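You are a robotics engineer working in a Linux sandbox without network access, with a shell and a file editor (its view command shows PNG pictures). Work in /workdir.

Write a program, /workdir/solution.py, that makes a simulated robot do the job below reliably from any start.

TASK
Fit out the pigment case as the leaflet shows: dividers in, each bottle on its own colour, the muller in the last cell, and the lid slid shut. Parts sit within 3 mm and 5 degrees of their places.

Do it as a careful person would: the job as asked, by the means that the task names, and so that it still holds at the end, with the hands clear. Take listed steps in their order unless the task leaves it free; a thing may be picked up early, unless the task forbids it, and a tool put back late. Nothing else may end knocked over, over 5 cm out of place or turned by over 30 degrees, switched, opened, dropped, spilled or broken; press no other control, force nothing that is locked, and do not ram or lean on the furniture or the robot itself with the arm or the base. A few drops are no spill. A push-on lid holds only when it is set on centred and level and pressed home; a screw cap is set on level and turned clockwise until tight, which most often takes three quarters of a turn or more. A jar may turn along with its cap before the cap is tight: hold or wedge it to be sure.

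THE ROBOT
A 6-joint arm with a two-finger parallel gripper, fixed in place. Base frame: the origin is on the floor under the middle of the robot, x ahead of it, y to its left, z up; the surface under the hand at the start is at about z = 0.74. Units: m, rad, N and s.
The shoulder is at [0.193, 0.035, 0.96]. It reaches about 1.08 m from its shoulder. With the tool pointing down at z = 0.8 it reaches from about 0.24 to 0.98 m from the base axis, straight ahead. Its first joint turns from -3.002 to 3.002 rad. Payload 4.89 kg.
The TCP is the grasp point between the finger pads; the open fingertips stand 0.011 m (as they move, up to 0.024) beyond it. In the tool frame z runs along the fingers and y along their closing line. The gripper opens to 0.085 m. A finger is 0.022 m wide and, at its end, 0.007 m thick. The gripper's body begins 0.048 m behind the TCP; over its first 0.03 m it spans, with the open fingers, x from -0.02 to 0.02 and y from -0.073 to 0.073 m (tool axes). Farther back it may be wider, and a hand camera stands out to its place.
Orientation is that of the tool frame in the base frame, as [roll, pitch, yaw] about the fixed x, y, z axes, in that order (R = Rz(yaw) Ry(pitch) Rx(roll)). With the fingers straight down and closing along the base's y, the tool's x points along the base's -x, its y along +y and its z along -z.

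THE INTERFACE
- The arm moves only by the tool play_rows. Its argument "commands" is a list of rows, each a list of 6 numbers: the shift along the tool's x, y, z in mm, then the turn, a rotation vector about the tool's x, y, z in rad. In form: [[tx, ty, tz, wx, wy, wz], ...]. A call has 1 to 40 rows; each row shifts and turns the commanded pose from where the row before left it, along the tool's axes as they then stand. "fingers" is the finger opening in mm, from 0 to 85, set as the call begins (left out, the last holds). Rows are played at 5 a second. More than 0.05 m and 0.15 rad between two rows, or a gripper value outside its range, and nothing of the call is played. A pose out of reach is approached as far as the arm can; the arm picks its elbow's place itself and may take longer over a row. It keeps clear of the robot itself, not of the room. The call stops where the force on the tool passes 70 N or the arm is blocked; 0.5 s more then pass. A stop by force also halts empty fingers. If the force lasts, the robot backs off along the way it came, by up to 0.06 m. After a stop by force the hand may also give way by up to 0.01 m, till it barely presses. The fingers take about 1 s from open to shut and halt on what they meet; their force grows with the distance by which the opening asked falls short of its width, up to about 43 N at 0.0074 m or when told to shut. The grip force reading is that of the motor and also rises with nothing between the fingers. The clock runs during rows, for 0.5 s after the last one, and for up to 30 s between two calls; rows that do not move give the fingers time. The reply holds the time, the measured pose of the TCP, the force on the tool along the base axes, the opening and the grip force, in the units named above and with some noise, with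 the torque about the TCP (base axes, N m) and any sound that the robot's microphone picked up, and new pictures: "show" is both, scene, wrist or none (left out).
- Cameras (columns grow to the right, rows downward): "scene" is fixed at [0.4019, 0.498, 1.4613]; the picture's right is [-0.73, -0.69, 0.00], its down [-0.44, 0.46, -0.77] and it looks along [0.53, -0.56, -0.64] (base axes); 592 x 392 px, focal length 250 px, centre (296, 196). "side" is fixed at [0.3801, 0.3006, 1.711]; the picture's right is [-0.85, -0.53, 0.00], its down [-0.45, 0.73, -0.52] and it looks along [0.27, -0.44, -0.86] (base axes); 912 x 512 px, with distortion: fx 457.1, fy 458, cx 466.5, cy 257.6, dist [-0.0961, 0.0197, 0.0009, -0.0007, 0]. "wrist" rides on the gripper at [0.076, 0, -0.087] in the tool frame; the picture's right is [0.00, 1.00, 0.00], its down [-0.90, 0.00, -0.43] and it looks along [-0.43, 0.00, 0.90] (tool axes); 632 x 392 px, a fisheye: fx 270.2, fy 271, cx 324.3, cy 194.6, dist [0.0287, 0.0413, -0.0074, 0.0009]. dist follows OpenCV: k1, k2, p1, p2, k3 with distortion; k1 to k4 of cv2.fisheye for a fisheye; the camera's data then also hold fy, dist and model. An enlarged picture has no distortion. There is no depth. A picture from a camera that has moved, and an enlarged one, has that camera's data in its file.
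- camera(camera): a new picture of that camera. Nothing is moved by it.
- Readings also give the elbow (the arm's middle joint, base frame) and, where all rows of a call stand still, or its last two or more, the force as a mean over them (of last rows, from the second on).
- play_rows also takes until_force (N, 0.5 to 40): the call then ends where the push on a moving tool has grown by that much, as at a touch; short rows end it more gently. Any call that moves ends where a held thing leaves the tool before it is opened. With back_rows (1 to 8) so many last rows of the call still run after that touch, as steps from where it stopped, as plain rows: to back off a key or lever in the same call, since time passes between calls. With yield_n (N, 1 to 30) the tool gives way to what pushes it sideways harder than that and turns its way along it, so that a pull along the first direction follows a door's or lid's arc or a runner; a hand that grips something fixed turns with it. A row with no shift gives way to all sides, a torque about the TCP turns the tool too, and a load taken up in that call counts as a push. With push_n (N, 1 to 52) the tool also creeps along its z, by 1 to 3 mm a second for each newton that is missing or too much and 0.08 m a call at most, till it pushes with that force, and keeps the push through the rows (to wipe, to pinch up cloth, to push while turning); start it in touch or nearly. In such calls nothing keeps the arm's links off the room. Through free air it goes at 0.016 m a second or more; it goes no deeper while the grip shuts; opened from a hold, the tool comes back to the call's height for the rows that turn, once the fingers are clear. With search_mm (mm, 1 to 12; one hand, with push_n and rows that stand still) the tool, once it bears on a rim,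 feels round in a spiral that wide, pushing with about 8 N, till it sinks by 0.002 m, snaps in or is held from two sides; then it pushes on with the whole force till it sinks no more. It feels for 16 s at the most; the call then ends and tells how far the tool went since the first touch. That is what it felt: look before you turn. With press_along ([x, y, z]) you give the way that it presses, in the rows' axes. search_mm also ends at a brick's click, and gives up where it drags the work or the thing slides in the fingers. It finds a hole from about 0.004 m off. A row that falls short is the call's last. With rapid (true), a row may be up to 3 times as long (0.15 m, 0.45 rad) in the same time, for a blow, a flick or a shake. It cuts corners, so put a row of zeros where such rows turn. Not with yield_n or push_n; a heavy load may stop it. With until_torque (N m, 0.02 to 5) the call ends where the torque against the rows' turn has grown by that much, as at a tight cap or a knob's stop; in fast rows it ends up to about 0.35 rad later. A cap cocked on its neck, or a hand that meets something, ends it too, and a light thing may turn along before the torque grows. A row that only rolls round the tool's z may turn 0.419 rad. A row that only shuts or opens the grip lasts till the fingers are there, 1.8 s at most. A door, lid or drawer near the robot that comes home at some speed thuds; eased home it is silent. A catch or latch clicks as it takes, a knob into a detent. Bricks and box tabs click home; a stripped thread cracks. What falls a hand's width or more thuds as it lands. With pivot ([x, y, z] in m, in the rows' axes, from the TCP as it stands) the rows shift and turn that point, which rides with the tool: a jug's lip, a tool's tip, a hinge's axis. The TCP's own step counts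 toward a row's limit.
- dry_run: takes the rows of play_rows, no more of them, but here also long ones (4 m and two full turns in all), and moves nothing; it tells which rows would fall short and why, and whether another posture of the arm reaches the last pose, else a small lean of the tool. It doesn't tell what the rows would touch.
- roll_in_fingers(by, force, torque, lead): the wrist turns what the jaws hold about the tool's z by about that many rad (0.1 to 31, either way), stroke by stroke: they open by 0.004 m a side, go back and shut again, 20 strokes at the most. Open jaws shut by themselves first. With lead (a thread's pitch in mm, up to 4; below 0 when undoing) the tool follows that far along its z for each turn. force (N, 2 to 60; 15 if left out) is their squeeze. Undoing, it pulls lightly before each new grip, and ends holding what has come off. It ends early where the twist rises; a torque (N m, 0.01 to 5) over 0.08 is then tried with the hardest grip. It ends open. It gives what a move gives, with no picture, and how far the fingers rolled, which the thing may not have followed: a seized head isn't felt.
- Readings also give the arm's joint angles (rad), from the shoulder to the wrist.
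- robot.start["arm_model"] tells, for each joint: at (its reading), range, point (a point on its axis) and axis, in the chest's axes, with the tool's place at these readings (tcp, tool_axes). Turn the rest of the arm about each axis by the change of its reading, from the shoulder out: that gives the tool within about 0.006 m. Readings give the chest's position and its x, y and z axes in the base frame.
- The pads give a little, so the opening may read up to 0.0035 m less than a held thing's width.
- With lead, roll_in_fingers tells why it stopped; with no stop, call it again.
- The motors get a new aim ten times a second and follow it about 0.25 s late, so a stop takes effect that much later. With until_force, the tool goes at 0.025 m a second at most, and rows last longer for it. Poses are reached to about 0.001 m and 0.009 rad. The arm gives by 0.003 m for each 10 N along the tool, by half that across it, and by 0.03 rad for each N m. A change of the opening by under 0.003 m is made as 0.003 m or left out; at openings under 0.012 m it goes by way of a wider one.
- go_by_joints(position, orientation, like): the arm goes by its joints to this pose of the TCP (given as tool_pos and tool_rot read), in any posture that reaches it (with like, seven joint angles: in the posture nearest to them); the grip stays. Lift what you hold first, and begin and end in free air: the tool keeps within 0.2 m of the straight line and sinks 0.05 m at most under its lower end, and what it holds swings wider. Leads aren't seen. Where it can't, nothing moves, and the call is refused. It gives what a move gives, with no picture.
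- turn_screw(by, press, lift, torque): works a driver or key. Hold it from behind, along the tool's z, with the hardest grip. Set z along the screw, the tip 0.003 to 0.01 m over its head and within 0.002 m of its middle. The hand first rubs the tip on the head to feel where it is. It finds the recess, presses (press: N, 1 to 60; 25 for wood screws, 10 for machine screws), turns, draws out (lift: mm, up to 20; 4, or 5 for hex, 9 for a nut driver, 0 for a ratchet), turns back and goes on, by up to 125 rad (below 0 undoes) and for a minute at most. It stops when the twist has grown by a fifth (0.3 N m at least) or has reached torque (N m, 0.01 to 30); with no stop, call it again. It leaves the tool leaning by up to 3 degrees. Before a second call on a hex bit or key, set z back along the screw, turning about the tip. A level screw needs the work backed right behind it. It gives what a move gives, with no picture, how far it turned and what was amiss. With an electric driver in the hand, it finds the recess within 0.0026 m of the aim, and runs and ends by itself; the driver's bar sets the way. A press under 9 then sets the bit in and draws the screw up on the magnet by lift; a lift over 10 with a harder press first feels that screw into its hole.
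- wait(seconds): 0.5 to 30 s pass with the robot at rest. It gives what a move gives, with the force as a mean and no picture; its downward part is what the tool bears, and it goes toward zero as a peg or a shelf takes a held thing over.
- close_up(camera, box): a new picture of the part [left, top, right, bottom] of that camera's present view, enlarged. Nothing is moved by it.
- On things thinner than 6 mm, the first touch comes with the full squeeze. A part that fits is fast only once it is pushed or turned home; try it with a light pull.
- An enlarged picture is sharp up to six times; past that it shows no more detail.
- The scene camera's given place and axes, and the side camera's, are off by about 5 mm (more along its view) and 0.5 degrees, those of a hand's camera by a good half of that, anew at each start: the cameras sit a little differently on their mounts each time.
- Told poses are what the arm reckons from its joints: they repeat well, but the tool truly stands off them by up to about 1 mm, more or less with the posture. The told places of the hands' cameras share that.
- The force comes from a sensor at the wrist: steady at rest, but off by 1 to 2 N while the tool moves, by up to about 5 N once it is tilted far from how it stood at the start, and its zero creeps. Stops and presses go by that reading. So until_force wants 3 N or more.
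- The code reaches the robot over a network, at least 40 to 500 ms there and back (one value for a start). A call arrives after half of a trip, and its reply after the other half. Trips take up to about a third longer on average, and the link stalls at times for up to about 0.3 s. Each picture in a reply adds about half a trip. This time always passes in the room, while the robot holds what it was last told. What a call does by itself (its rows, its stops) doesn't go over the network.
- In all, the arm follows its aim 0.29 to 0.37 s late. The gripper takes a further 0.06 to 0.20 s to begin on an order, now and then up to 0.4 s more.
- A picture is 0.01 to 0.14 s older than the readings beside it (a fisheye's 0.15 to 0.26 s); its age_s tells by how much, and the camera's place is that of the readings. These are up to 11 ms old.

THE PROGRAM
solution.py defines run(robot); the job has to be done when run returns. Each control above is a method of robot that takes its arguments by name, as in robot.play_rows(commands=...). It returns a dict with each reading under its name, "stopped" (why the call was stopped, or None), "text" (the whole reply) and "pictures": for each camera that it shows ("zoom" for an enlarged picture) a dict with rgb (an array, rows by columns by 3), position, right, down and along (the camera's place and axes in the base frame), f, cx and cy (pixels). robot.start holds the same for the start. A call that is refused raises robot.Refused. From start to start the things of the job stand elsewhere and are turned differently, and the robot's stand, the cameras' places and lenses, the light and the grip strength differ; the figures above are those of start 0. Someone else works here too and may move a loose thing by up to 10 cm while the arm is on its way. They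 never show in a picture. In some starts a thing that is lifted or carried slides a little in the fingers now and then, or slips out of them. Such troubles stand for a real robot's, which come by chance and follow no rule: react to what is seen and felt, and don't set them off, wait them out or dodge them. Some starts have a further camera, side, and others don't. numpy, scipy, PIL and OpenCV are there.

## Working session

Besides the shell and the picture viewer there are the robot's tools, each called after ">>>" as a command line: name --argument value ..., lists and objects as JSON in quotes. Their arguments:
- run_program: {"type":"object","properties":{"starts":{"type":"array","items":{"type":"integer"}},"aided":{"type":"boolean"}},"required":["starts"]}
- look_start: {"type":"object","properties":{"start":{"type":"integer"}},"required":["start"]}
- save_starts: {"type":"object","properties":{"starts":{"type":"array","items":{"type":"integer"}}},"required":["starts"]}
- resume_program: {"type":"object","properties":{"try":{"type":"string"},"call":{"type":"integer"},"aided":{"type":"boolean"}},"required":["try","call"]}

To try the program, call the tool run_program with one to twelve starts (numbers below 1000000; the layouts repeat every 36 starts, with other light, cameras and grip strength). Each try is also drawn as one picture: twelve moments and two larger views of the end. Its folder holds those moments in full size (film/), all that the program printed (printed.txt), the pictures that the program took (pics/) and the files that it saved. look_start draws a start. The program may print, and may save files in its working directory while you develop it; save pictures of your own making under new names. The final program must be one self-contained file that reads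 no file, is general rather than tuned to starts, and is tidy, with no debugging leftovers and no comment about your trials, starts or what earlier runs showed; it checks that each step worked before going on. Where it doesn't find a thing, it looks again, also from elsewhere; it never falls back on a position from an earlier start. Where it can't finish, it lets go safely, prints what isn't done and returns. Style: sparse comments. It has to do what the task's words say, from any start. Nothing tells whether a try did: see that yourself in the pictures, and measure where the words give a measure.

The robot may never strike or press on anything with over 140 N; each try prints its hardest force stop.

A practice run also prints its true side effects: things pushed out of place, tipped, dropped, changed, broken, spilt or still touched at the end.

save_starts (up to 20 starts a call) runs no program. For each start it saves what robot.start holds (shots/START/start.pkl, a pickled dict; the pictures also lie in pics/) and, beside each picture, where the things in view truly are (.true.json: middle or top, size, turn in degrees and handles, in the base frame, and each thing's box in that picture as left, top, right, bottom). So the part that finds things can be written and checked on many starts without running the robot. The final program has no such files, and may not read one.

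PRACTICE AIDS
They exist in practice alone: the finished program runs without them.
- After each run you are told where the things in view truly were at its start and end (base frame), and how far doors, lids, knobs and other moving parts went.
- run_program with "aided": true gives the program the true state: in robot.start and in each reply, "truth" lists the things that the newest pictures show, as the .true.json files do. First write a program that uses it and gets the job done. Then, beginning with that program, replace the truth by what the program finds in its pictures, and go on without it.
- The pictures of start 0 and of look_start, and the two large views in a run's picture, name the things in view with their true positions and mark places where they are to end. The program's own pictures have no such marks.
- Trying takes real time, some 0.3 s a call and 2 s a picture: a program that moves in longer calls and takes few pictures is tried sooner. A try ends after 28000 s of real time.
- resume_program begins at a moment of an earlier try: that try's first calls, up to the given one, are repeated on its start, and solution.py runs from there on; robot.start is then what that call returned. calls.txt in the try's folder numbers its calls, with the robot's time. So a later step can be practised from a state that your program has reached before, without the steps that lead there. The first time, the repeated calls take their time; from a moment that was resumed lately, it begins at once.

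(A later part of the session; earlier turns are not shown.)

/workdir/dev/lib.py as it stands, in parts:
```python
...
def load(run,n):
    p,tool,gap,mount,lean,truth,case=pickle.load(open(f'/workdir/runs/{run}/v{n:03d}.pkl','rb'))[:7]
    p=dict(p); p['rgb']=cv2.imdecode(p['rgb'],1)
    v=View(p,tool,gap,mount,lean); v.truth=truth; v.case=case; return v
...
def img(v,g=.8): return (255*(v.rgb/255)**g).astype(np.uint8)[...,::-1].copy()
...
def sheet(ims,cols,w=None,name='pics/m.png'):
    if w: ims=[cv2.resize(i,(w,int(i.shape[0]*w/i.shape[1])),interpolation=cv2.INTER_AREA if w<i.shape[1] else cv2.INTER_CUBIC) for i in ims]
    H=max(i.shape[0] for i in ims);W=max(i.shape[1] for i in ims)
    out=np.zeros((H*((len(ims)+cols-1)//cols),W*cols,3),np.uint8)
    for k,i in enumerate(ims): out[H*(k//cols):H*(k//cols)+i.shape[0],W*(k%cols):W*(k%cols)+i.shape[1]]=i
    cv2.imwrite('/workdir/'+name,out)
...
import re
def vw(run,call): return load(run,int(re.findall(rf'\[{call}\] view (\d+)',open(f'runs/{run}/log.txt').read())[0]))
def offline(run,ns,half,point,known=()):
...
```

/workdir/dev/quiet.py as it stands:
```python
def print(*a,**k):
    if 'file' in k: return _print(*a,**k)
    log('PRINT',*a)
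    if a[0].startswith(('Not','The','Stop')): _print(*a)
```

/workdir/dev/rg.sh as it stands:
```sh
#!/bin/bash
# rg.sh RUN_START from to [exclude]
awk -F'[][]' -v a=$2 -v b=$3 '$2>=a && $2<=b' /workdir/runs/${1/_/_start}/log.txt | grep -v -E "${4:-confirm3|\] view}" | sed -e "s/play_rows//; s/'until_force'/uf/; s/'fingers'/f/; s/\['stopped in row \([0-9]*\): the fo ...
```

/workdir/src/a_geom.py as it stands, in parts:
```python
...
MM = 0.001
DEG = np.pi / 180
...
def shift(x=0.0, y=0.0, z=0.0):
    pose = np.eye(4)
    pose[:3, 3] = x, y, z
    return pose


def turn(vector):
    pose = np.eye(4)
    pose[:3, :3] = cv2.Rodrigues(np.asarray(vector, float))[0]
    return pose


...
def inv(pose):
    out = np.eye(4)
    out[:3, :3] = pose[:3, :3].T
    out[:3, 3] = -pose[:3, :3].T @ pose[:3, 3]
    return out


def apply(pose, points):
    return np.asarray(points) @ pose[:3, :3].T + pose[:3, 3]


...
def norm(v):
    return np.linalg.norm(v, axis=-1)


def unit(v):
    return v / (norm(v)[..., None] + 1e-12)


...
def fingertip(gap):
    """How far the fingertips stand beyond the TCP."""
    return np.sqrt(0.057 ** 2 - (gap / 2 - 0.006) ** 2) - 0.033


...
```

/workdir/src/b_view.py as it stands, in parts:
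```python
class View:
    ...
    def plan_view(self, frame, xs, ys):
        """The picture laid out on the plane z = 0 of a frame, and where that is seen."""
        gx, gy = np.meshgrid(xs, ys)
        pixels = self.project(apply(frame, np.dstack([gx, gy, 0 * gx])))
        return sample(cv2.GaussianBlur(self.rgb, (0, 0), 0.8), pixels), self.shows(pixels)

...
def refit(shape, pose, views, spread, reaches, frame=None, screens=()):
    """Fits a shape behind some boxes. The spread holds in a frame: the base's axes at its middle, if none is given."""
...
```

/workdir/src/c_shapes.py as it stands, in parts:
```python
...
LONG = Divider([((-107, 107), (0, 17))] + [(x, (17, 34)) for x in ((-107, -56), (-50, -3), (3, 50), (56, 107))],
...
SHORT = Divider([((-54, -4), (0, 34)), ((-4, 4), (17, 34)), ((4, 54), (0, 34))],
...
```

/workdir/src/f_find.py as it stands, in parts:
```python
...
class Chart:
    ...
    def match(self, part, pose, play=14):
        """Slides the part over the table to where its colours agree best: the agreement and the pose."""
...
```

```bash
cd /workdir && cat src/a_geom.py; sed -n 120,200p src/c_shapes.py; awk 'length>120' solution.py | wc -l
```

```text
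"""Fits out the pigment case: dividers, bottles, muller, lid.

Poses are 4 x 4 matrices in the base frame. The case's own frame has its origin in the middle of
its floor, x toward the lid's mouth, y toward the leaflet and z up.
"""
import heapq
import itertools
from contextlib import suppress
from functools import lru_cache
from operator import itemgetter
from typing import NamedTuple

import cv2
import numpy as np
from scipy.optimize import least_squares
from scipy.spatial import cKDTree
from scipy.spatial.transform import Rotation

MM = 0.001
DEG = np.pi / 180
X, Y, Z = np.eye(3)
first = itemgetter(0)

TABLE_HEIGHT = 0.74

# The kit, in the case's frame.
TABLE, BOARD, SILL, RIM = -0.020, -0.008, 0.0565, 0.068
INNER, OUTER = np.array([0.1035, 0.0505]), np.array([0.1145, 0.0615])
PITCH, DOT = 0.053, 0.017
CELLS = {name: np.array([(i % 4 - 1.5) * PITCH, (0.5 - i // 4) * PITCH, 0]) for i, name in enumerate(
    ["ultramarine", "malachite", "yellow ochre", "cinnabar",
     "vine black", "chalk white", "violet earth", "muller"])}
PAINT = {"ultramarine": (40, 55, 135), "malachite": (55, 120, 95), "yellow ochre": (175, 145, 65),
         "cinnabar": (155, 55, 55), "vine black": (55, 57, 60), "chalk white": (175, 178, 180),
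         "violet earth": (105, 70, 130)}
FLOOR_PAINT, RIM_PAINT = (160, 145, 115), (95, 80, 75)


class Trouble(Exception):
    """A step did not work."""


class NoWay(Trouble):
    """A step was given up before anything moved."""


def shift(x=0.0, y=0.0, z=0.0):
    pose = np.eye(4)
    pose[:3, 3] = x, y, z
    return pose


def turn(vector):
    pose = np.eye(4)
    pose[:3, :3] = cv2.Rodrigues(np.asarray(vector, float))[0]
    return pose


def nudge(six):
    return shift(*six[:3]) @ turn(six[3:])


def rotvec(pose):
    return Rotation.from_matrix(pose[:3, :3]).as_rotvec()


def six_of(pose):
    return np.r_[pose[:3, 3], rotvec(pose)]


def inv(pose):
    out = np.eye(4)
    out[:3, :3] = pose[:3, :3].T
    out[:3, 3] = -pose[:3, :3].T @ pose[:3, 3]
    return out


def apply(pose, points):
    return np.asarray(points) @ pose[:3, :3].T + pose[:3, 3]


def placed(pose, position):
    out = pose.copy()
    out[:3, 3] = position
    return out


def leant(pose, rotation):
    """The pose turned about its own origin, by a rotation in the base's axes."""
    return placed(rotation @ pose, pose[:3, 3])


def norm(v):
    return np.linalg.norm(v, axis=-1)


def unit(v):
    return v / (norm(v)[..., None] + 1e-12)


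def wrap(angle):
    return (angle + np.pi) % (2 * np.pi) - np.pi


def swing(a, b):
    """The shortest turn that takes the direction a to b."""
    axis = np.cross(a, b)
    return turn(unit(axis) * np.arctan2(norm(axis), a @ b))


def down(yaw):
    """The tool pointing straight down, with its camera on the side given by yaw."""
    return turn(Z * yaw) @ np.diag([1.0, -1, -1, 1])


def box(x, y, z, pose=np.eye(4)):
    """A box from its spans: the pose of its middle and its half sizes."""
    spans = np.array([x, y, z], float)
    return pose @ shift(*spans.mean(1)), np.abs(spans[:, 1] - spans[:, 0]) / 2


def corners(block):
    return apply(block[0], np.array(list(itertools.product((-1, 1), repeat=3))) * block[1])


def distance(block, points):
    out = np.abs(apply(inv(block[0]), points)) - block[1]
    return norm(np.maximum(out, 0)) + np.minimum(out.max(-1), 0)


def in_sight(points, eye, blocks):
    """Which points none of the boxes hides from the eye."""
    seen = np.ones(len(points), bool)
    for pose, half in blocks:
        start, end = apply(inv(pose), points), apply(inv(pose), eye)
        cuts = [(side * (half - 0.2 * MM) - start) / (end - start + 1e-12) for side in (-1, 1)]
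        seen &= np.minimum(*cuts).max(1, initial=0) >= np.maximum(*cuts).min(1, initial=1)
    return seen


def fingertip(gap):
    """How far the fingertips stand beyond the TCP."""
    return np.sqrt(0.057 ** 2 - (gap / 2 - 0.006) ** 2) - 0.033


PALM = [box((-0.02, 0.02), (-0.073, 0.073), (-0.1, -0.048)), box((-0.038, 0.038), (-0.038, 0.038), (-0.2, -0.078)),
        box((-0.055, -0.03), (-0.025, 0.025), (-0.11, -0.056)), box((0.06, 0.1), (-0.018, 0.018), (-0.118, -0.08))]


def hand_boxes(gap):
    """Fingers, links and body in the tool's frame; the camera comes last."""
    t, h = fingertip(gap), gap / 2
    half = [(0.011, (h, h + 0.0072), (t - 0.038, t)),
            (0.0075, (h + 0.007, h + 0.0138), (t - 0.04, t - 0.006)),
            (0.0138, (h, h + 0.015), (t - 0.06, t - 0.038)),
            (0.0138, (h + 0.013, h + 0.034), (t - 0.06, t - 0.045)),
            (0.02, (h, h / 2 + 0.05), (-0.055, t - 0.056))]
    return [box((-x, x), np.multiply(y, side), z) for x, y, z in half for side in (-1, 1)] + PALM

def by_edges(spots, skew, depth):
    """Grasps across a fallen divider, from either face, skewed by so many degrees against it."""
    sin, cos = np.sin(abs(skew) * DEG), np.cos(skew * DEG)
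    for (x, cost), tilt, roll in itertools.product(spots, (-55, -45, -30, 0, 30, 45, 55), (-90, 90)):
        height = 0.011 * np.sin(abs(tilt) * DEG) - 0.017 * sin + 0.0025 * cos - depth * MM
        grasp = pinch((x * MM, 0, height), tilt, 0.034 * cos + 0.005 * sin, cost + 9 + abs(skew) / 10 - depth / 5)
        pose = shift(z=0.017) @ turn(X * (roll + skew) * DEG) @ grasp.pose
        yield grasp._replace(pose=pose, use="lay" if skew else "fit")


class Divider(Sawn):
    """Held by its faces, or when fallen by its edges. Near the limit of the reach it is leant over
    within its rack's play, and beyond that the pads' corners nip it just enough to draw it nearer."""

    def __init__(self, pieces, spots, notches, seams=()):
        grasps = [pinch((x * MM, 0, 0.022), tilt, 0.005, cost + abs(tilt) / 10)
                  for x, cost in spots for tilt in range(-55, 56, 5)]
        grasps += [pinch((x * MM, 0, 0.012), tilt, 0.005, cost + 8, roll=180)
                   for x, cost in spots for tilt in (-55, -45, -30, 0, 30, 45, 55)]
        x = sorted(spots)[1][0] * MM
        for side, tilt in itertools.product((-1, 1), (30, 35, 40, 44)):
            grasps += [pinch((x, -side * 0.018 * roll * DEG, 0.024), tilt, 0.005, 6 + roll, roll=side * roll)
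                       for roll in (4, 7)]
            nips = [pinch((x, -side * 0.0033, 0.0335), tilt, 0.005, 10 + roll, roll=side * roll)
                    for roll in (11, 14, 17, 20)]
            grasps += [grasp._replace(use="draw") for grasp in nips]
        for skew, depth in ((0, 3.4), (0, 8), (-15, 3.2), (15, 3.2), (-30, 2.8), (30, 2.8)):
            grasps += by_edges(spots, skew, depth)
        marks = [line((x * MM, -2 * MM, 0.034), (x * MM, 2 * MM, 0.034)) for x in seams]
        super().__init__([(x, (-2.5, 2.5), z) for x, z in pieces], grasps, marks)
        self.spots, self.turns = spots, [np.eye(4), turn(Z * np.pi)]
        self.half = half = self.skin[:, 0].max()
        self.grasps = list(filter(self.clears_hand, grasps))
        grid = np.array([(x, 0, z * MM) for z in (4, 8, 12, 22, 26, 30) for x in np.arange(-half, half, MM)])
        self.face = grid[self.distance(grid) < -2.4 * MM][::5]
        across = [(side * 2.5, z, side * Y) for side in (-1, 1) for z in (3, 8, 13, 21, 26, 31)]
        across += [(0, 0, -2 * Z), (0, 34, 2 * Z)]
        self.probes = np.array([(x, y, z) for x in notches for y, z, _ in across]) * MM
        self.probe_normals = np.array([normal for *_, normal in across] * len(notches))
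        self.sides = np.concatenate([rectangle((-half, half), (-0.0025, 0.0025), z * MM, 0.004)[0]
                                     for z in range(0, 35, 2)])

    def clears_hand(self, grasp):
        points = apply(inv(grasp.pose), self.skin)
        return all(distance(block, points).min() > 5 * MM for block in PALM)

    def grasps_at(self, pose):
        """A divider that leans low is also taken with the fingers closing level, just over the ground."""
        skew = np.arctan2(abs(pose[2, 2]), abs(pose[2, 1])) / DEG
        level = [by_edges(self.spots, side * skew, 5 * np.cos(skew * DEG) - 1.5) for side in (-1, 1) if 5 < skew < 42]
        return [*self.grasps, *filter(self.clears_hand, itertools.chain(*level))]


BOTTLE = Turned([(0, 0), (19.8, 0), (22, 3), (22, 26), (19, 29.5), (13, 34), (13, 38), (11, 38), (11.3, 51.3),
                 (10.6, 52), (0, 52)], seams=(5, 7, 8), waist=0.016, cork=0.0379)
MULLER = Turned([(0, 0), (20.3, 0), (22, 4.8), (21.8, 12.3), (11, 26), (11.2, 50.3), (8.5, 52), (0, 52)],
                seams=(), waist=0.036, cork=np.inf)
LONG = Divider([((-107, 107), (0, 17))] + [(x, (17, 34)) for x in ((-107, -56), (-50, -3), (3, 50), (56, 107))],
               [(-26, 0), (26, 0.5), (-80, 3), (80, 3.5), (-100, 16), (100, 16)], notches=(-53, 0, 53))
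SHORT = Divider([((-54, -4), (0, 34)), ((-4, 4), (17, 34)), ((4, 54), (0, 34))],
                [(-22, 0), (22, 0.5), (-43, 1), (43, 1.5), (-52, 16), (52, 16)], notches=(0,), seams=(-4, 4))
LABEL = rectangle((-0.095, 0.055), (-0.0425, 0.0425), 0.003)
LID = Sawn([((-111, 111), (-54, 54), (-3, 3)), ((68, 86), (-20, 20), (3, 23))],
           [pinch((0.077, 0, 0.0055 + 0.011 * np.sin(abs(tilt) * DEG)), tilt, 0.018, abs(tilt) / 10, yaw)
            for tilt in range(-40, 41, 5) for yaw in (-90, 90)], [LABEL], LABEL)
0
```

```bash
cd /workdir && dev/rg.sh 032_154 78 118 | cut -c1-200; echo; W=1500 python3 dev/br.py 032_start158 60 420
```

```text
[79] . 10 {f: 30.0} [0.6253, -0.1357, 0.8894] F [-0.52, 0.4, 0.74] g 0.0304 0.2 
[80] FIND long divider at [ -0.2 -145.4 12. ] tilt 0.0 ERR [-0.1 0.1 0.6] ttilt 0 6.4s
[80] PLAN long divider w 0.005 cost 0.0 rel tilt 0 pick tilt 0 to [0. 0. 0.] 0 1.0s
[81] . 20 {f: 23.0} [0.7038, -0.1457, 0.8718] F [-0.39, -0.1, 0.22] g 0.0236 0.0 
[82] confirm1 long divider 1.27 (0.5, 0.89) at [ -0.7 -144.6 12. ] tilt 0.0 ERR [0.7 0.6 0.6] ttilt 0
[83] . 29 {uf: 5} [0.7052, -0.093, 0.8219] F [-0.02, -0.22, 0.28] g 0.0236 0.0 
[84] . 5 {uf: 5} [0.7052, -0.093, 0.8045] F [-0.8, 0.79, 4.83] g 0.0236 0.1 STOP5
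[85] . 4 {f: 23.0} [0.7053, -0.093, 0.8046] F [-0.47, -0.02, 0.39] g 0.0236 0.0 
[86] . 34 {} [0.7045, -0.1457, 0.8711] F [-0.14, 0.23, 0.02] g 0.0236 0.1 
[86] PRINT long divider: the grip missed
[87] . 3 {} [0.7047, -0.1457, 0.8719] F [-0.29, 0.14, -0.06] g 0.0236 0.0 
[88] . 17 {f: 30.0} [0.8877, -0.0984, 0.9497] F [-0.09, 0.31, 0.2] g 0.0304 0.0 
[90] . 11 {f: 30.0} [0.7055, -0.1943, 0.9168] F [-0.14, 0.0, 0.4] g 0.0304 0.1 
[92] . 11 {f: 30.0} [0.687, 0.0129, 0.905] F [-0.26, 0.36, 0.25] g 0.0304 0.0 
[94] . 9 {f: 30.0} [0.6313, -0.109, 0.8891] F [-0.5, 0.66, 0.79] g 0.0304 0.0 
[95] FIND long divider at [ -0.1 -145.6 12. ] tilt 0.0 ERR [-0.1 0. 0.6] ttilt 0 6.5s
[95] PLAN long divider w 0.005 cost 0.0 rel tilt 0 pick tilt 0 to [0. 0. 0.] 0 1.2s
[96] . 20 {f: 23.0} [0.7038, -0.1458, 0.8717] F [-0.26, 0.23, 0.32] g 0.0236 0.0 
[97] confirm1 long divider 1.29 (0.5, 0.91) at [ -0.7 -145. 12. ] tilt 0.0 ERR [0.4 0.6 0.6] ttilt 0
[98] . 29 {uf: 5} [0.7046, -0.0933, 0.8222] F [-0.1, 0.06, 0.29] g 0.0236 0.0 
[99] . 5 {uf: 5} [0.7048, -0.0933, 0.8041] F [-0.58, 0.33, 3.22] g 0.0236 0.0 STOP5
[100] . 4 {f: 23.0} [0.7048, -0.0933, 0.8041] F [-0.31, -0.13, 0.5] g 0.0236 0.1 
[101] . 34 {} [0.7035, -0.1453, 0.8712] F [-0.25, 0.26, 0.15] g 0.0236 0.0 
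[101] PRINT long divider: the grip missed
[102] . 3 {} [0.7035, -0.1454, 0.8721] F [-0.34, 0.01, 0.2] g 0.0236 0.0 
[103] . 17 {f: 30.0} [0.9079, -0.1044, 0.9526] F [-0.1, 0.02, 0.16] g 0.0304 0.1 
[105] . 11 {f: 30.0} [0.7453, -0.2039, 0.9241] F [-0.17, 0.33, -0.07] g 0.0304 0.1 
[107] . 11 {f: 30.0} [0.7098, 0.0068, 0.9094] F [-0.14, 0.54, 0.01] g 0.0304 0.0 
[109] . 10 {f: 30.0} [0.6512, -0.1147, 0.9001] F [-0.37, 0.69, 0.5] g 0.0304 0.1 
[110] FIND long divider at [ -0.3 -145.6 12. ] tilt 0.0 ERR [0. 0.2 0.6] ttilt 0 5.3s
[110] PLAN long divider w 0.005 cost 0.5 rel tilt 0 pick tilt 0 to [0. 0. 0.] 0 0.9s
[111] . 22 {f: 23.0} [0.7041, -0.1456, 0.8715] F [-0.28, 0.33, 0.33] g 0.0236 0.1 
[112] confirm1 long divider 1.33 (0.5, 0.94) at [ 0.3 -145.5 12. ] tilt 0.0 ERR [ 0.1 -0.4 0.6] ttilt 0
[113] . 8 {uf: 5} [0.7045, -0.1468, 0.822] F [0.02, 0.42, 0.35] g 0.0236 0.0 
[114] . 5 {uf: 5} [0.7044, -0.1467, 0.8012] F [0.08, 0.49, 0.41] g 0.0236 0.0 
[115] . 4 {f: 0.0} [0.7043, -0.1467, 0.8012] F [-0.43, 0.49, 0.47] g 0.0048 26.5 
[115] HELD long divider [-26.2 -0. 28.6] true [-26.7 0.2 29.2]
[116] . 6 {} [0.7042, -0.1467, 0.8196] F [-0.13, 0.39, -0.16] g 0.0048 26.0 
[117] . 40 {} [0.8213, -0.1038, 0.894] F [0.05, 0.37, 0.08] g 0.0048 25.9 
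[118] . 6 {} [0.85, -0.093, 0.8876] F [0.17, 0.26, 0.22] g 0.0048 25.8 

== 032_start158
F- F- F- F- F(-341,-240,1 t90) F(-91,-253,-0 t112) F(0,-145,12 t0) w5>0,0,0 F(345,-20,12 t0) w5>0,-145,-5 F(-0,-146,12 t0) w5>-53,0,0 F(345,29,12 t0) w5>0,-145,-5 F(0,-145,12 t0) w5>0,0,0 "it does not go in"@241 F(-1,-145,12 t0) w5>0,0,0 F(345,79,12 t0) w5>285,80,-5 F(288,82,11 t5) w5>285,80,-5 F(285,80,12 t0) w5>285,80,-5 "the grip missed"@343 F(286,79,11 t3) w5>0,-145,-5 F(0,-146,12 t0) w5>53,0,0 w22>-80,26,0 w22>-26,26,0 F(-26,27,26 t0) w44>-330,-250,-15
plain recoveries 0
```

```bash
cd /workdir && dev/rg.sh 032_158 176 262 | grep -v "\. 3 {}" | cut -c1-230
```

```text
[176] . 40 {} [0.758, -0.4319, 0.8901] F [-2.18, -0.13, -0.76] g 0.0051 31.8 
[177] . 23 {} [0.7038, -0.3288, 0.8213] F [-3.36, -0.22, -0.69] g 0.0051 32.5 
[179] SIGHT sd slid [-1.3 -0.4 2.7 1.9 5.8 2.5] case [0. 0. 0.] [0.9, 0.88, 0.91, 0.91] true [28.6 -0. 57.3] at [ -1.1 -145.3 33.5] tilt 0.5 ERR [-0.4 0.1 -0.8] ttilt 0
[181] . 8 {uf: 4} [0.7038, -0.3297, 0.7966] F [-3.7, 0.1, 0.7] g 0.0051 32.4 STOP7
[182] . 4 {f: 14.0} [0.7038, -0.3297, 0.7966] F [-3.81, -0.06, -0.27] g 0.014 0.2 
[183] . 5 {} [0.7035, -0.3457, 0.8152] F [-3.58, 0.18, -0.85] g 0.014 0.0 
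[184] . 8 {} [0.7037, -0.3458, 0.8754] F [-3.64, 0.11, -1.07] g 0.014 0.0 
[185] . 20 {f: 30.0} [0.6967, -0.3766, 0.9196] F [0.06, 0.4, -0.12] g 0.03 0.2 
[187] . 11 {f: 30.0} [0.7152, -0.1669, 0.9066] F [-0.32, -0.16, 1.04] g 0.03 0.1 
[189] . 10 {f: 30.0} [0.6235, -0.2693, 0.8877] F [-0.9, 0.09, 2.09] g 0.03 0.0 
[190] FIND sd at [ 0.5 -145.3 12. ] tilt 0.0 ERR [-0.4 -1.5 1.7] ttilt 0 3.5s
[190] PLAN sd w 0.005 cost 0.0 rel tilt 0 pick tilt 0 to [0. 0. 0.] 0 1.0s
[191] . 19 {f: 23.0} [0.7031, -0.2936, 0.8726] F [-0.13, 0.26, 0.55] g 0.0226 0.0 
[192] confirm1 sd 1.35 (0.5, 0.96) at [ 0.4 -144.7 12. ] tilt 0.0 ERR [ 0.2 -1.4 1.7] ttilt 0
[193] . 29 {uf: 5} [0.7042, -0.2493, 0.8234] F [0.06, -0.48, 0.52] g 0.0226 0.0 
[194] . 4 {uf: 5} [0.7046, -0.2494, 0.8038] F [0.22, -0.18, 0.78] g 0.0226 0.1 
[195] . 4 {f: 0.0} [0.7047, -0.2494, 0.8039] F [0.16, -0.18, 0.84] g 0.0047 32.4 
[195] HELD sd [22. 0. 30.2] true [20.6 0.4 31.9]
[196] . 6 {} [0.7043, -0.2492, 0.8218] F [0.05, -0.12, -0.2] g 0.0047 32.1 
[197] . 33 {} [0.8707, -0.2717, 0.8918] F [0.17, 0.06, 0.36] g 0.0047 32.2 
[199] SIGHT sd slid [ 0.1 0.3 0.4 11.5 -7.3 -2.8] case [-0.4 0.1 -0.4] [0.88, 0.88, 0.88, 0.98] true [20.7 0.7 34.8] at [ 0.9 -0.3 99.4] tilt 0.7 ERR [-1.3 -0.8 4.1] ttilt 4
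[203] . 11 {uf: 4} [0.8712, -0.2716, 0.8759] F [0.4, -0.1, 0.8] g 0.0047 32.9 STOP3
[206] SIGHT sd slid [ 0.2 -0.3 -0.1 1.4 -4.3 1.7] case [ 0.2 -0.1 -0.1] [0.94, 0.95, 0.95, 0.98] true [20.8 0.9 35.2] at [ 0.2 -0.1 93.8] tilt 0.3 ERR [-1.1 -1.3 4.5] ttilt 4
[208] . 11 {uf: 4} [0.8713, -0.2715, 0.8762] F [0.5, -0.2, 0.9] g 0.0047 32.2 STOP3
[211] SIGHT sd slid [ 0.9 0.1 -0.6 0.8 -19.1 -1.1] case [0. 0.1 0.2] [0.91, 0.94, 0.94, 0.98] true [20.9 0.9 35.2] at [ 0.1 -0.3 92.9] tilt 1.1 ERR [-1.3 -1.3 4.6] ttilt 4
[213] . 11 {uf: 4} [0.8724, -0.2723, 0.8763] F [-0.2, 0.0, 0.5] g 0.0047 32.2 STOP3
[216] SIGHT sd slid [ 0.6 -0.4 0.7 0.1 -31.3 0.9] case [0.1 0.1 0. ] [0.91, 0.95, 0.94, 0.98] true [20.4 0.6 35. ] at [ 1.1 0.5 91.5] tilt 1.9 ERR [-1.4 -1.3 3.2] ttilt 4
[220] . 11 {uf: 4} [0.8732, -0.2702, 0.8795] F [0.5, 0.0, 0.1] g 0.0047 32.1 STOP3
[223] SIGHT sd slid [ -0.5 0. -0.2 1.9 -34.2 1.3] case [ 0.1 -0.1 -0.6] [0.88, 0.92, 0.92, 0.96] true [20.7 1.4 34.3] at [-1.2 1.5 93.2] tilt 1.8 ERR [ 0.6 -2.1 1.9] ttilt 1
[225] . 11 {uf: 4} [0.8707, -0.2714, 0.8739] F [0.4, -0.1, -0.1] g 0.0047 32.1 STOP3
[228] SIGHT sd slid [-0.6 0.5 -0.3 0.1 4.1 -2.2] case [-0.2 -0.1 0.3] [0.89, 0.88, 0.86, 0.96] true [22. 0.8 33.3] at [-0. -0.8 94.4] tilt 0.3 ERR [ 2.3 -1.1 1.1] ttilt 5
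[230] . 11 {uf: 4} [0.8732, -0.2709, 0.8707] F [0.8, 0.1, -0.1] g 0.0047 32.0 STOP4
[231] . 7 {} [0.8733, -0.2714, 0.8843] F [0.27, -0.14, -0.45] g 0.0047 32.1 
[233] SIGHT sd slid [-0.1 -0.4 -0.2 1.3 -0.8 -0. ] case [ 0.1 -0.5 0.1] [0.88, 0.79, 0.75, 0.96] true [21.6 0.7 31.4] at [ 0.2 2.2 92.7] tilt 0.2 ERR [ 1.8 -1.4 -0.6] ttilt 7
[235] . 11 {uf: 4} [0.8714, -0.273, 0.8677] F [0.4, 0.1, 0.0] g 0.0047 32.0 STOP4
[236] . 7 {} [0.8715, -0.2728, 0.8845] F [0.47, -0.16, -0.36] g 0.0047 32.6 
[238] SIGHT sd slid [-0.5 0.1 -2.3 -1.1 31. -0.3] case [-0.1 0.8 0.9] [0.89, 0.97, 0.96, 0.92] true [22.6 1.2 30.9] at [ 1.7 -0.8 96.1] tilt 2.0 ERR [ 2.6 -1.7 1.8] ttilt 9
[240] . 11 {uf: 4} [0.8712, -0.2692, 0.8672] F [0.4, 0.1, 0.4] g 0.0047 32.0 STOP4
[241] . 7 {} [0.8711, -0.2692, 0.8831] F [0.25, 0.09, -0.35] g 0.0047 32.4 
[241] PRINT sd: it does not go in
[242] . wait 0 {'seconds': 0.5} [0.8711, -0.2692, 0.8831] F [0.27, 0.04, -0.38] g 0.0047 32.4 
[243] . 33 {} [0.7053, -0.2929, 0.8256] F [-0.39, -0.08, 0.23] g 0.0047 32.2 
[245] SIGHT sd slid [-0.2 -0. -0.3 -3.8 2.5 -8.5] case [0. 0. 0.] [0.88, 0.88, 0.84, 0.94] true [23.1 0.3 30.1] at [ 0.3 -144.3 36.7] tilt 0.1 ERR [-0.9 -3.1 1.4] ttilt 8
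[247] . 8 {uf: 4} [0.7039, -0.2932, 0.8077] F [0.1, -0.2, 1.1] g 0.0047 32.2 STOP5
[248] . 4 {} [0.7044, -0.2931, 0.8143] F [-0.91, -0.14, -0.69] g 0.0047 32.2 
[249] . 4 {uf: 4} [0.7043, -0.2925, 0.8075] F [-0.6, 0.1, 0.5] g 0.0051 32.3 STOP2
[250] . 4 {} [0.7032, -0.293, 0.815] F [-0.16, -0.28, -0.29] g 0.0047 32.3 
[251] . 4 {uf: 4} [0.7032, -0.2927, 0.8072] F [0.9, 0.3, 0.0] g 0.0047 32.6 STOP2
[252] . 4 {} [0.7049, -0.2925, 0.8141] F [-3.04, -0.64, -1.33] g 0.0047 32.3 
[253] . 4 {uf: 4} [0.7051, -0.2928, 0.8111] F [-3.2, -0.4, -1.4] g 0.0051 32.2 STOP2
[254] . 4 {} [0.7029, -0.293, 0.8159] F [0.48, 0.18, 0.08] g 0.0047 32.1 
[255] . 4 {uf: 4} [0.7028, -0.2929, 0.8069] F [0.3, 0.3, 1.3] g 0.0047 32.0 STOP2
[256] . 4 {} [0.7052, -0.2925, 0.8134] F [-4.12, -0.01, -1.96] g 0.0051 32.2 
[257] . 4 {uf: 4} [0.7051, -0.2927, 0.8117] F [-2.8, 0.0, -1.3] g 0.0051 32.1 STOP2
[258] . 4 {} [0.7026, -0.2933, 0.8164] F [0.91, 0.18, 0.25] g 0.0047 32.1 
[259] . 4 {uf: 4} [0.7022, -0.293, 0.8118] F [1.1, -0.1, -0.8] g 0.0051 31.9 STOP2
[260] . 4 {} [0.7056, -0.2933, 0.8159] F [-4.52, -0.05, 0.9] g 0.0051 32.5 
[261] . 4 {uf: 4} [0.7058, -0.2925, 0.8142] F [-2.9, 0.0, -1.3] g 0.0051 32.2 STOP1
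[262] . 4 {} [0.7014, -0.2931, 0.8165] F [1.24, 0.13, 1.17] g 0.0047 32.1 
```

```bash
cd /workdir && grep -H "SIGHT.*divider" runs/02[6-9]_*/log.txt runs/03*/log.txt 2>/dev/null | awk '{t=$NF; if (t+0>=2) print}' | sed 's/runs\///; s/\/log.txt//; s/slid.*case \[[^]]*\]//; s/  */ /g' | awk '{k=$1; sub(/:.*/,"",k); if (c[k]++<3) print}' | cut -c1-200; grep -h "SIGHT.*divider" runs/02[6-9]_*/log.txt runs/03*/log.txt | wc -l
python3 - <<'E'
exec(open('dev/lib.py').read())
v=vw('032_start158',199); print([t for t in v.truth if 'short' in t['name']][0]); print(v.rgb.shape,v.focal)
sheet([img(vw('032_start158',199)),img(vw('031_start138',163))],2,640)
E
```

```text
026_start112:[402] SIGHT short divider [0.88, 0.88, 0.88] true [22.6 0.2 23. ] at [ 239.8 -280.9 6.5] tilt 89.9 ERR [-0.2 -0. 1.2] ttilt 90
026_start112:[454] SIGHT short divider [0.7, 0.82, 0.83, 0.82] true [-16.4 0.1 15.4] at [ -1.3 -143.1 66.4] tilt 90.0 ERR [0.3 0.3 0.1] ttilt 90
026_start112:[657] SIGHT short divider [0.85, 0.86, 0.86] true [22.6 -0.7 22.3] at [209. 30.1 19. ] tilt 90.1 ERR [0.7 0.2 0.7] ttilt 90
026_start113:[307] SIGHT short divider [0.88, 0.87, 0.87] true [23.2 0.3 21.9] at [ 120.6 -249.5 7.4] tilt 90.0 ERR [-0. -0.5 0.2] ttilt 90
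026_start113:[328] SIGHT short divider [0.91, 0.85, 0.92, 0.92] true [22.2 0.1 16.2] at [ 0.6 -144.7 72.9] tilt 90.4 ERR [-0.3 0.5 -0.3] ttilt 91
026_start113:[503] SIGHT short divider [0.86, 0.87, 0.96, 0.96] true [17.3 0.8 38.3] at [ 0.6 -145.3 73. ] tilt 89.8 ERR [-0. -0.6 0.9] ttilt 90
026_start114:[472] SIGHT short divider [0.83, 0.82, 0.93, 0.93] true [20.2 0.1 13.2] at [ -1.3 -143.5 72.1] tilt 89.9 ERR [ 1.5 -0.4 -0.7] ttilt 90
026_start115:[142] SIGHT short divider [0.92, 0.91, 0.99, 0.99] true [21. 0.1 30.6] at [-54. -0.1 97.4] tilt 0.9 ERR [-0.8 0.3 1.7] ttilt 2
026_start115:[163] SIGHT short divider [0.93, 0.93, 0.98, 0.98] true [21.7 0.7 29.8] at [-52.4 -0.1 93.5] tilt 0.2 ERR [-0.1 -0.3 0.8] ttilt 2
026_start115:[218] SIGHT short divider [0.86, 0.88, 0.95, 0.95] true [10.3 0.5 44. ] at [ -0.7 -144.8 74.2] tilt 89.4 ERR [0.1 0.5 0.6] ttilt 89
026_start116:[398] SIGHT short divider [0.88, 0.88, 0.89] true [22.1 0.6 23.2] at [210.3 30.7 18.8] tilt 89.6 ERR [ 0.3 -0.1 1.5] ttilt 90
026_start116:[598] SIGHT short divider [0.92, 0.91, 0.92] true [-22.2 -0.7 22.7] at [210. 29.9 18.4] tilt 89.7 ERR [ 0.5 0.1 -0. ] ttilt 90
027_start112:[116] SIGHT long divider [0.92, 0.91, 0.92] true [17.3 0.2 43.8] at [ -0. -63.9 122.8] tilt 89.9 ERR [0.6 0.1 1.6] ttilt 90
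027_start112:[315] SIGHT short divider [0.86, 0.85, 0.87] true [28.2 -0.3 57.5] at [122.6 -0.1 70. ] tilt 89.7 ERR [1.7 0.3 0.8] ttilt 90
027_start112:[335] SIGHT short divider [0.91, 0.72, 0.91, 0.91] true [-23.2 -0.4 71.6] at [ 1. -145.3 37.8] tilt 0.7 ERR [ 0.2 -0.6 4.6] ttilt 4
027_start113:[169] SIGHT short divider [0.86, 0.86, 0.86] true [34.8 0.1 49.2] at [ -0.1 -72.2 69.7] tilt 89.4 ERR [-0.9 0.2 0.5] ttilt 89
027_start113:[253] SIGHT short divider [0.92, 0.92, 0.93] true [22.4 -0.5 16.1] at [ 0.3 -70.5 70. ] tilt 89.5 ERR [ 0.1 -0.4 -0.3] ttilt 89
027_start113:[637] SIGHT short divider [0.89, 0.9, 0.79, 0.79] true [34.5 2.1 53.5] at [ 1. -147.5 30.6] tilt 0.4 ERR [ 0.1 2.8 14.4] ttilt 4
027_start114:[120] SIGHT long divider [0.86, 0.89, 0.96, 0.96] true [24.2 -0.2 31.5] at [-0.3 -0.2 92.9] tilt 4.3 ERR [-0.7 -0.4 2.1] ttilt 5
027_start114:[159] SIGHT short divider [0.92, 0.92, 0.92] true [20.2 -0.8 16.8] at [ -0.8 -70.4 68.9] tilt 89.6 ERR [ 0. -0.3 0. ] ttilt 89
027_start117:[206] SIGHT short divider [0.87, 0.86, 0.87] true [25.3 -0.2 57.4] at [121.8 0.2 70. ] tilt 90.1 ERR [-0. 0. -0.2] ttilt 90
027_start118:[158] SIGHT short divider [0.9, 0.89, 0.9] true [10.9 0.8 44.3] at [121.9 -0. 70. ] tilt 89.5 ERR [ 0.4 -0.5 1.3] ttilt 89
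027_start118:[237] SIGHT short divider [0.68, 0.75, 0.73] true [15.4 0.5 39.6] at [ -0.4 -69.2 71.9] tilt 90.2 ERR [-0.2 -0.7 2.2] ttilt 90
027_start118:[318] SIGHT short divider [0.74, 0.73, 0.72] true [18. -0.3 38.8] at [ 0.1 -71.2 69.2] tilt 90.2 ERR [-0.2 0.4 1.5] ttilt 91
028_start118:[215] SIGHT long divider [0.87, 0.88, 0.87] true [22.1 -0.1 43. ] at [ 0.2 -64.7 122.3] tilt 89.9 ERR [0. 0.3 3.7] ttilt 90
028_start118:[239] SIGHT long divider [0.92, 0.92, 0.92] true [12.7 -0.2 46.2] at [-117.6 -0.3 122.1] tilt 89.7 ERR [-0.4 -0. 0.5] ttilt 89
028_start118:[257] SIGHT long divider [0.77, 0.8, 0.86] true [20.4 -0. 6.9] at [115.6 0.9 120.5] tilt 89.8 ERR [ 0.4 -0.2 -1.1] ttilt 90
028_start119:[130] SIGHT long divider [0.88, 0.88, 0.88] true [21.2 -0.4 40.6] at [ -1. -64.9 122.3] tilt 89.6 ERR [0.4 0.5 0.7] ttilt 90
028_start119:[171] SIGHT long divider [0.88, 0.87, 0.94, 0.94] true [25.7 0.4 32.2] at [-0.1 -0.9 98.9] tilt 0.4 ERR [-0.2 -0.6 3.3] ttilt 3
028_start119:[177] SIGHT long divider [0.85, 0.88, 0.95, 0.95] true [25.5 -0.1 33.1] at [-1.3 0.1 92. ] tilt 0.9 ERR [0.2 0.5 2.4] ttilt 5
028_start120:[119] SIGHT long divider [0.83, 0.9, 0.89] true [24.1 0.3 11.4] at [ 1. -63. 121.3] tilt 90.0 ERR [-0.4 0.1 -0.8] ttilt 90
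028_start120:[159] SIGHT long divider [0.92, 0.92, 0.92, 0.92] true [26.6 -0.9 30.8] at [-0.5 -0.9 95.9] tilt 3.1 ERR [-0.7 0.4 -1.2] ttilt 3
028_start120:[236] SIGHT short divider [0.73, 0.72, 0.75] true [16.3 -0.8 38. ] at [ 0.5 -71.1 69.9] tilt 89.9 ERR [-0.8 0.7 0.8] ttilt 90
028_start121:[246] SIGHT long divider [0.77, 0.81, 0.83] true [ 40.8 0.3 107.6] at [ 2.2 -64.4 122.3] tilt 89.4 ERR [ 1.3 7.8 11.6] ttilt 89
028_start121:[252] SIGHT long divider [0.68, 0.77, 0.8] true [ 40.9 0.3 107.4] at [ 2.4 -65.4 116.5] tilt 88.7 ERR [ 1.2 4.6 11.9] ttilt 88
028_start121:[258] SIGHT long divider [0.73, 0.83, 0.82] true [ 41.2 0.1 108. ] at [ 1.1 -64.7 116.7] tilt 90.2 ERR [ 0.9 4. 13.1] ttilt 87
028_start122:[301] SIGHT short divider [0.67, 0.67, 0.67] true [19.8 1.3 62.9] at [-124.5 0.3 68.6] tilt 89.7 ERR [0.9 1. 1. ] ttilt 89
028_start122:[470] SIGHT short divider [0.93, 0.93, 0.96, 0.96] true [21.7 0.5 28.9] at [-0. -1.5 93.6] tilt 0.5 ERR [-0.9 0.8 -1.1] ttilt 2
028_start122:[479] SIGHT short divider [0.92, 0.92, 0.96, 0.96] true [21.8 0.2 28.2] at [ 0.2 0.1 93.4] tilt 0.3 ERR [-1.2 0.7 -2.2] ttilt 2
029_start123:[135] SIGHT short divider [0.94, 0.92, 0.94, 0.96] true [21.3 -1.6 34.5] at [-0.2 -0.8 98.6] tilt 0.1 ERR [0.2 1.7 1.1] ttilt 4
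029_start123:[163] SIGHT short divider [0.85, 0.9, 0.92, 0.95] true [33.1 0.4 51.9] at [ -0.8 -144.2 32.3] tilt 4.1 ERR [-0.2 1. -0.1] ttilt 3
029_start126:[95] SIGHT long divider [0.74, 0.83, 0.83, 0.83] true [25.4 0.5 30.7] at [-0.4 0.5 99.7] tilt 0.3 ERR [-0.5 0.7 1.4] ttilt 2
029_start126:[122] SIGHT short divider [0.85, 0.84, 0.85, 0.92] true [21.8 0.1 30.7] at [-53.3 0.9 99.1] tilt 0.1 ERR [1.2 0.2 1.8] ttilt 4
029_start126:[146] SIGHT short divider [0.83, 0.83, 0.82, 0.9] true [22. 0.5 30.6] at [ 0.2 1.6 99.3] tilt 0.1 ERR [0.3 0.4 1.9] ttilt 4
029_start127:[276] SIGHT short divider [0.86, 0.86, 0.86] true [21.4 -0.4 14.7] at [ 0.2 -70.7 70.2] tilt 89.6 ERR [ 0.1 -0.6 -0.1] ttilt 90
029_start130:[115] SIGHT short divider [0.93, 0.93, 0.92, 0.97] true [22.5 0.2 30.9] at [-52.8 -0.8 98.7] tilt 0.4 ERR [-0.7 0.1 1.8] ttilt 3
029_start130:[186] SIGHT short divider [0.88, 0.87, 0.87, 0.92] true [21.1 -0.2 30.6] at [-0.7 1. 98.7] tilt 0.5 ERR [ 0.8 -0. 1.8] ttilt 3
029_start130:[211] SIGHT short divider [0.82, 0.87, 0.88, 0.93] true [24.3 0.2 59.9] at [ 0.2 -146. 32.7] tilt 2.7 ERR [-0.2 -0. -0.2] ttilt 3
029_start131:[132] SIGHT short divider [0.88, 0.88, 0.88] true [20.4 0.7 12.6] at [ 0.3 -71.1 69.7] tilt 89.3 ERR [-0.7 0.3 -0.2] ttilt 90
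029_start134:[196] SIGHT short divider [0.76, 0.8, 0.8] true [16.1 -0.2 38.1] at [ 0.7 -71.9 70.9] tilt 90.0 ERR [-1.4 -0.3 1. ] ttilt 90
032_start152:[101] SIGHT long divider [0.86, 0.88, 0.88, 0.93] true [27.3 -0.6 26. ] at [ 0.3 0.4 95.7] tilt 0.2 ERR [ 1. 0.2 -4.9] ttilt 7
032_start152:[107] SIGHT long divider [0.75, 0.81, 0.94, 0.94] true [27.9 -0.4 21.1] at [ -1. 0.2 103.2] tilt 16.3 ERR [ 0.7 0.5 -0.4] ttilt 17
032_start154:[206] SIGHT short divider [0.82, 0.83, 0.82, 0.96] true [19.9 -0.1 36.3] at [ 0.1 -2.2 99.1] tilt 0.5 ERR [-0.9 0.1 3.8] ttilt 4
032_start154:[211] SIGHT short divider [0.81, 0.83, 0.84, 0.97] true [20. 0.6 36.3] at [-0.3 -1.3 93.1] tilt 0.2 ERR [-0.7 -0.6 3.8] ttilt 4
032_start154:[216] SIGHT short divider [0.81, 0.81, 0.83, 0.96] true [20. 0.4 35.4] at [-0.4 -0.5 93.1] tilt 0.3 ERR [-1. -0.4 2.7] ttilt 4
032_start158:[199] SIGHT short divider [0.88, 0.88, 0.88, 0.98] true [20.7 0.7 34.8] at [ 0.9 -0.3 99.4] tilt 0.7 ERR [-1.3 -0.8 4.1] ttilt 4
032_start158:[206] SIGHT short divider [0.94, 0.95, 0.95, 0.98] true [20.8 0.9 35.2] at [ 0.2 -0.1 93.8] tilt 0.3 ERR [-1.1 -1.3 4.5] ttilt 4
032_start158:[211] SIGHT short divider [0.91, 0.94, 0.94, 0.98] true [20.9 0.9 35.2] at [ 0.1 -0.3 92.9] tilt 1.1 ERR [-1.3 -1.3 4.6] ttilt 4
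360
{'name': 'short divider', 'centre': [0.929, -0.615, 0.772], 'size': [0.108, 0.005, 0.034], 'yaw': -90.0, 'tilt': 0, 'foot_top_z': [0.755, 0.789]}
(632, 632, 3) [502.5 502.5]
```

View /workdir/pics/m.png

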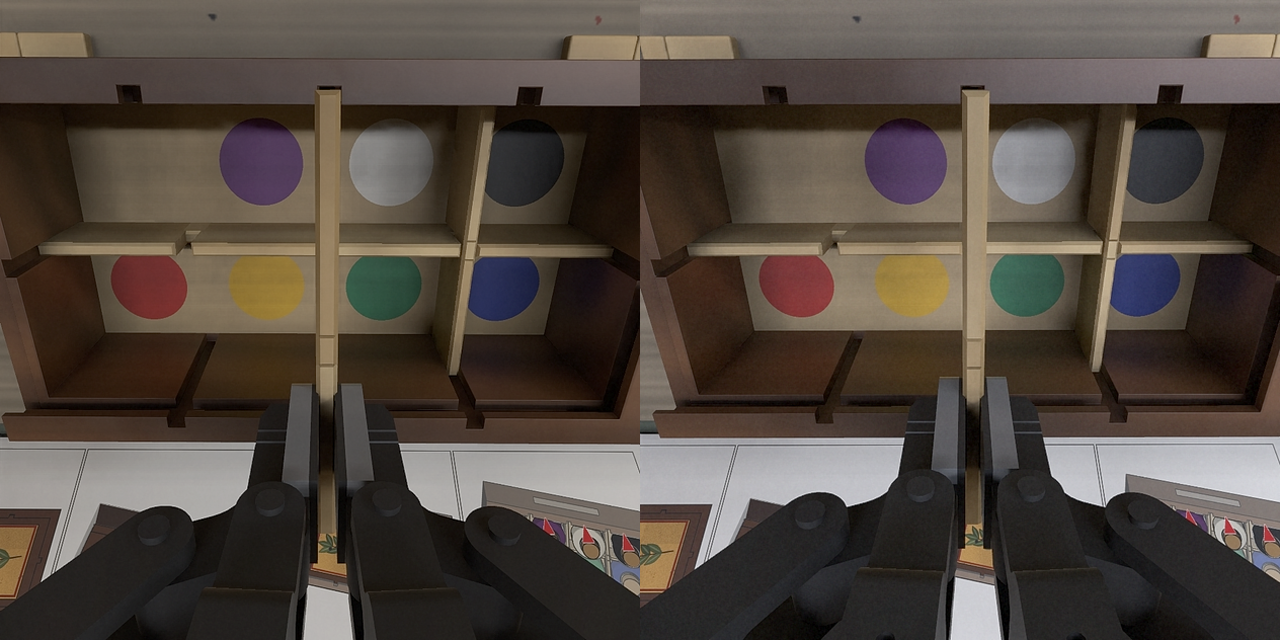

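```bash
cd /workdir && cat > dev/mkset.py <<'E'
exec(open('dev/lib.py').read())
out=[]
for f in sorted(glob.glob('runs/02[6-9]_*/log.txt')+glob.glob('runs/03*/log.txt')):
    run=f.split('/')[1]; views=[]; held=None
    for l in open(f):
        if m:=re.match(r'\[(\d+)\] view (\d+)',l): views.append(int(m[2]))
        elif m:=re.match(r'\[\d+\] PLAN (\w+) divider w ([\d.]+) .*\] (\d+) ',l): ok=m[2]=='0.005' and m[3]=='0'
        elif m:=re.match(r'\[\d+\] HELD (\w+) divider \[([^]]*)\]',l): held=np.array(m[2].split(),float)*MM if ok else None
        elif (m:=re.match(r'\[(\d+)\] SIGHT (\w+) divider',l)) and held is not None:
            out.append((run,int(m[1]),m[2],views[-2:] if m[2]=='short' else views[-1:],held)); held=None
pickle.dump(out,open('dev/sights.pkl','wb')); print(len(out))
E
python3 dev/mkset.py
cat > dev/t30.py <<'E'
exec(open('dev/lib.py').read())
def old(shape,pose,views,pads):
    trials=[]
    for play, doubt in ((0.4, 0), (2, 0.03), (5, 0.1)):
        spread = np.array([play, 0.5, 0.2 + play / 2, 8, 20 * play, 8]) * MM
        seen, edges = refit(shape, pose, views, spread, (1.2 + 2 * play, 1 + play / 2, 1, 0.7), pads)
        trials.append((edges - doubt, seen))
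    return max(trials,key=first)
def cases():
    for run,call,kind,ns,mid in pickle.load(open('dev/sights.pkl','rb')):
        shape=SHORT if kind=='short' else LONG; views=[load(run,n) for n in ns]; tool=views[0].tool
        up=inv(tool)[:3,2]; up=unit(up*(X+Z)); ang=np.round(np.arctan2(up[0],up[2])/DEG/5)*5*DEG
        held=shift(*mid)@turn(Y*ang)@shift(*-shape.middle); pose=tool@held
        t=min([t for t in views[-1].truth if kind in t['name']],key=lambda t:norm(apply(pose,shape.middle)-t['centre']),default=None)
        if t is None or norm(apply(pose,shape.middle)-t['centre'])>.03: continue
        yield f'{run[1:3]}_{run[9:]}:{call}',kind,shape,pose,views,tool@shift(z=fingertip(.005)-.006),t,int(round(180-abs(ang)/DEG))
def err(shape,P,t): return (apply(P,shape.middle)-t['centre'])*1000, np.arccos(min(1,P[2,2]))/DEG
if __name__=='__main__':
  for name,kind,shape,pose,views,pads,t,rel in cases():
    e,P=old(shape,pose,views,pads); d,tl=err(shape,P,t)
    if t['tilt']>=2 or abs(tl-t['tilt'])>1.3 or abs(d[2])>1.5: print(name,kind,rel,'true',t['tilt'],'old',round(tl,1),d,round(e,2))
E
python3 dev/t30.py
```

```text
213
26_113:656 short 50 true 0 old 0.6 [-0.22 -1.14 -2.04] 0.8
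26_114:373 short 0 true 0 old 0.1 [-0.49  1.38  1.51] 0.85
26_115:142 short 0 true 2 old 0.9 [-0.81  0.34  1.73] 0.91
27_112:335 short 55 true 4 old 1.1 [ 0.28 -0.58  4.92] 0.89
27_113:772 short 25 true 0 old 1.0 [ 0.44  0.09 -1.81] 0.94
27_114:271 short 0 true 0 old 1.0 [-0.25  0.04  1.81] 0.9
27_116:145 short 0 true 0 old 1.6 [0.39 0.35 0.48] 0.92
27_118:198 short 0 true 0 old 2.1 [ 0.68 -0.55  0.43] 0.86
27_118:256 short 50 true 1 old 0.7 [-0.55  3.01  2.04] 0.8
27_118:339 short 50 true 179 old 0.6 [-0.55 -0.34 -1.21] 0.81
27_118:359 short 0 true 180 old 0.5 [0.09 0.42 1.49] 0.87
27_118:427 short 0 true 180 old 1.0 [-0.13  0.49  0.82] 0.9
27_118:503 short 0 true 180 old 0.4 [ 0.33 -0.15  0.53] 0.96
27_118:576 short 0 true 178 old 0.7 [-1.51  0.83 -0.5 ] 0.91
28_118:300 long 55 true 3 old 0.4 [0.17 2.05 2.29] 0.82
28_118:449 short 0 true 0 old 1.9 [0.14 0.3  0.81] 0.89
28_118:530 short 0 true 0 old 1.8 [0.96 0.55 2.23] 0.88
28_119:171 long 0 true 3 old 0.3 [-0.24 -0.63  3.28] 0.86
28_120:159 long 0 true 3 old 3.1 [-0.73  0.4  -1.16] 0.89
28_120:359 short 0 true 6 old 0.9 [0.08 1.81 2.92] 0.79
28_121:387 long 0 true 3 old 0.3 [ 0.56 -0.61  2.16] 0.86
28_121:483 short 50 true 0 old 1.6 [-0.93 -0.89 -0.11] 0.79
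28_121:503 short 0 true 1 old 0.7 [-0.27 -1.02 -1.62] 0.85
28_122:532 short 0 true 0 old 1.8 [ 1.36 -0.07  0.72] 0.84
28_122:569 short 35 true 2 old 1.0 [0.9  1.42 1.4 ] 0.84
29_123:135 short 10 true 4 old 0.1 [0.26 1.72 1.14] 0.94
29_123:163 short 30 true 3 old 4.1 [-0.18  0.98 -0.13] 0.87
29_126:95 long 0 true 2 old 0.2 [-0.51  0.69  1.39] 0.76
29_126:122 short 0 true 4 old 0.1 [1.19 0.18 1.85] 0.85
29_126:146 short 0 true 4 old 0.1 [0.35 0.36 1.94] 0.83
29_130:115 short 0 true 3 old 0.6 [-0.64  0.06  1.81] 0.93
29_130:186 short 0 true 3 old 0.5 [ 0.83 -0.01  1.81] 0.88
29_130:211 short 45 true 3 old 3.9 [-0.2  -0.26  0.36] 0.86
29_131:171 short 0 true 0 old 1.8 [-0.46  1.8   1.16] 0.84
32_154:206 short 10 true 4 old 0.4 [-0.89  0.14  3.7 ] 0.82
32_154:298 short 0 true 2 old 0.3 [ 0.25 -0.05  1.8 ] 0.87
32_156:87 long 0 true 0 old 0.7 [ 0.47 -0.23 -1.53] 0.83
32_158:154 short 0 true 0 old 0.2 [ 0.04 -1.16  1.71] 0.93
32_158:199 short 0 true 4 old 0.7 [-1.26 -0.85  4.11] 0.88
32_158:293 short 0 true 0 old 0.2 [-0.97 -1.39  1.51] 0.9
32_158:360 short 30 true 2 old 1.4 [-0.35 -0.41  1.07] 0.86
32_158:380 short 0 true 0 old 0.5 [-0.68 -1.49  1.83] 0.95
```

```bash
cd /workdir && cat > dev/t31.py <<'E'
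__name__='x'; exec(open('dev/t30.py').read())
want=sys.argv[1:]; ims=[]
for name,kind,shape,pose,views,pads,t,rel in cases():
    if name not in want: continue
    v=views[-1]; h=shape.half+.012; step=2*h/1250
    flat,seen=v.plan_view(pose@shift(z=.034),np.arange(1250)*step-h,np.arange(-35,35)*step)
    im=(255*(flat/255)**.6).astype(np.uint8)[...,::-1].copy(); im[~seen]//=2
    for x in ((-54,-4,4,54) if kind=='short' else (-107,-56,-50,-3,3,50,56,107)):
        u=int(round((x*MM+h)/step)); im[:8,u]=(255,0,255); im[-8:,u]=(255,0,255)
    cv2.putText(im,f"{name} r{rel} t{t['tilt']}",(300,12),0,.45,(0,255,255),1); ims.append(im)
sheet(ims,1)
E
python3 - <<'E'
import pickle
d=pickle.load(open('/workdir/dev/sights.pkl','rb')); print([f'{r[1:3]}_{r[9:]}:{c}{k[0]}' for r,c,k,*_ in d[-45:]])
E
python3 dev/t31.py 32_158:199 32_154:206 29_126:122 29_123:135 29_130:211 27_112:335 28_120:359 31_138:163 28_119:171 28_121:387 32_152:101 32_156:87 29_131:171 32_158:360
```

```text
['32_149:178s', '32_150:95l', '32_150:117s', '32_150:139s', '32_150:170s', '32_151:89l', '32_151:112s', '32_151:135s', '32_151:165s', '32_152:95l', '32_152:129s', '32_152:153s', '32_152:175s', '32_153:87l', '32_153:109s', '32_153:131s', '32_153:153s', '32_154:119l', '32_154:177s', '32_154:206s', '32_154:274s', '32_154:298s', '32_155:85l', '32_155:109s', '32_155:131s', '32_155:155s', '32_156:87l', '32_156:111s', '32_156:133s', '32_156:158s', '32_156:179s', '32_157:87l', '32_157:111s', '32_157:134s', '32_157:154s', '32_157:180s', '32_157:200s', '32_158:111l', '32_158:134s', '32_158:154s', '32_158:179s', '32_158:199s', '32_158:293s', '32_158:360s', '32_158:380s']
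```

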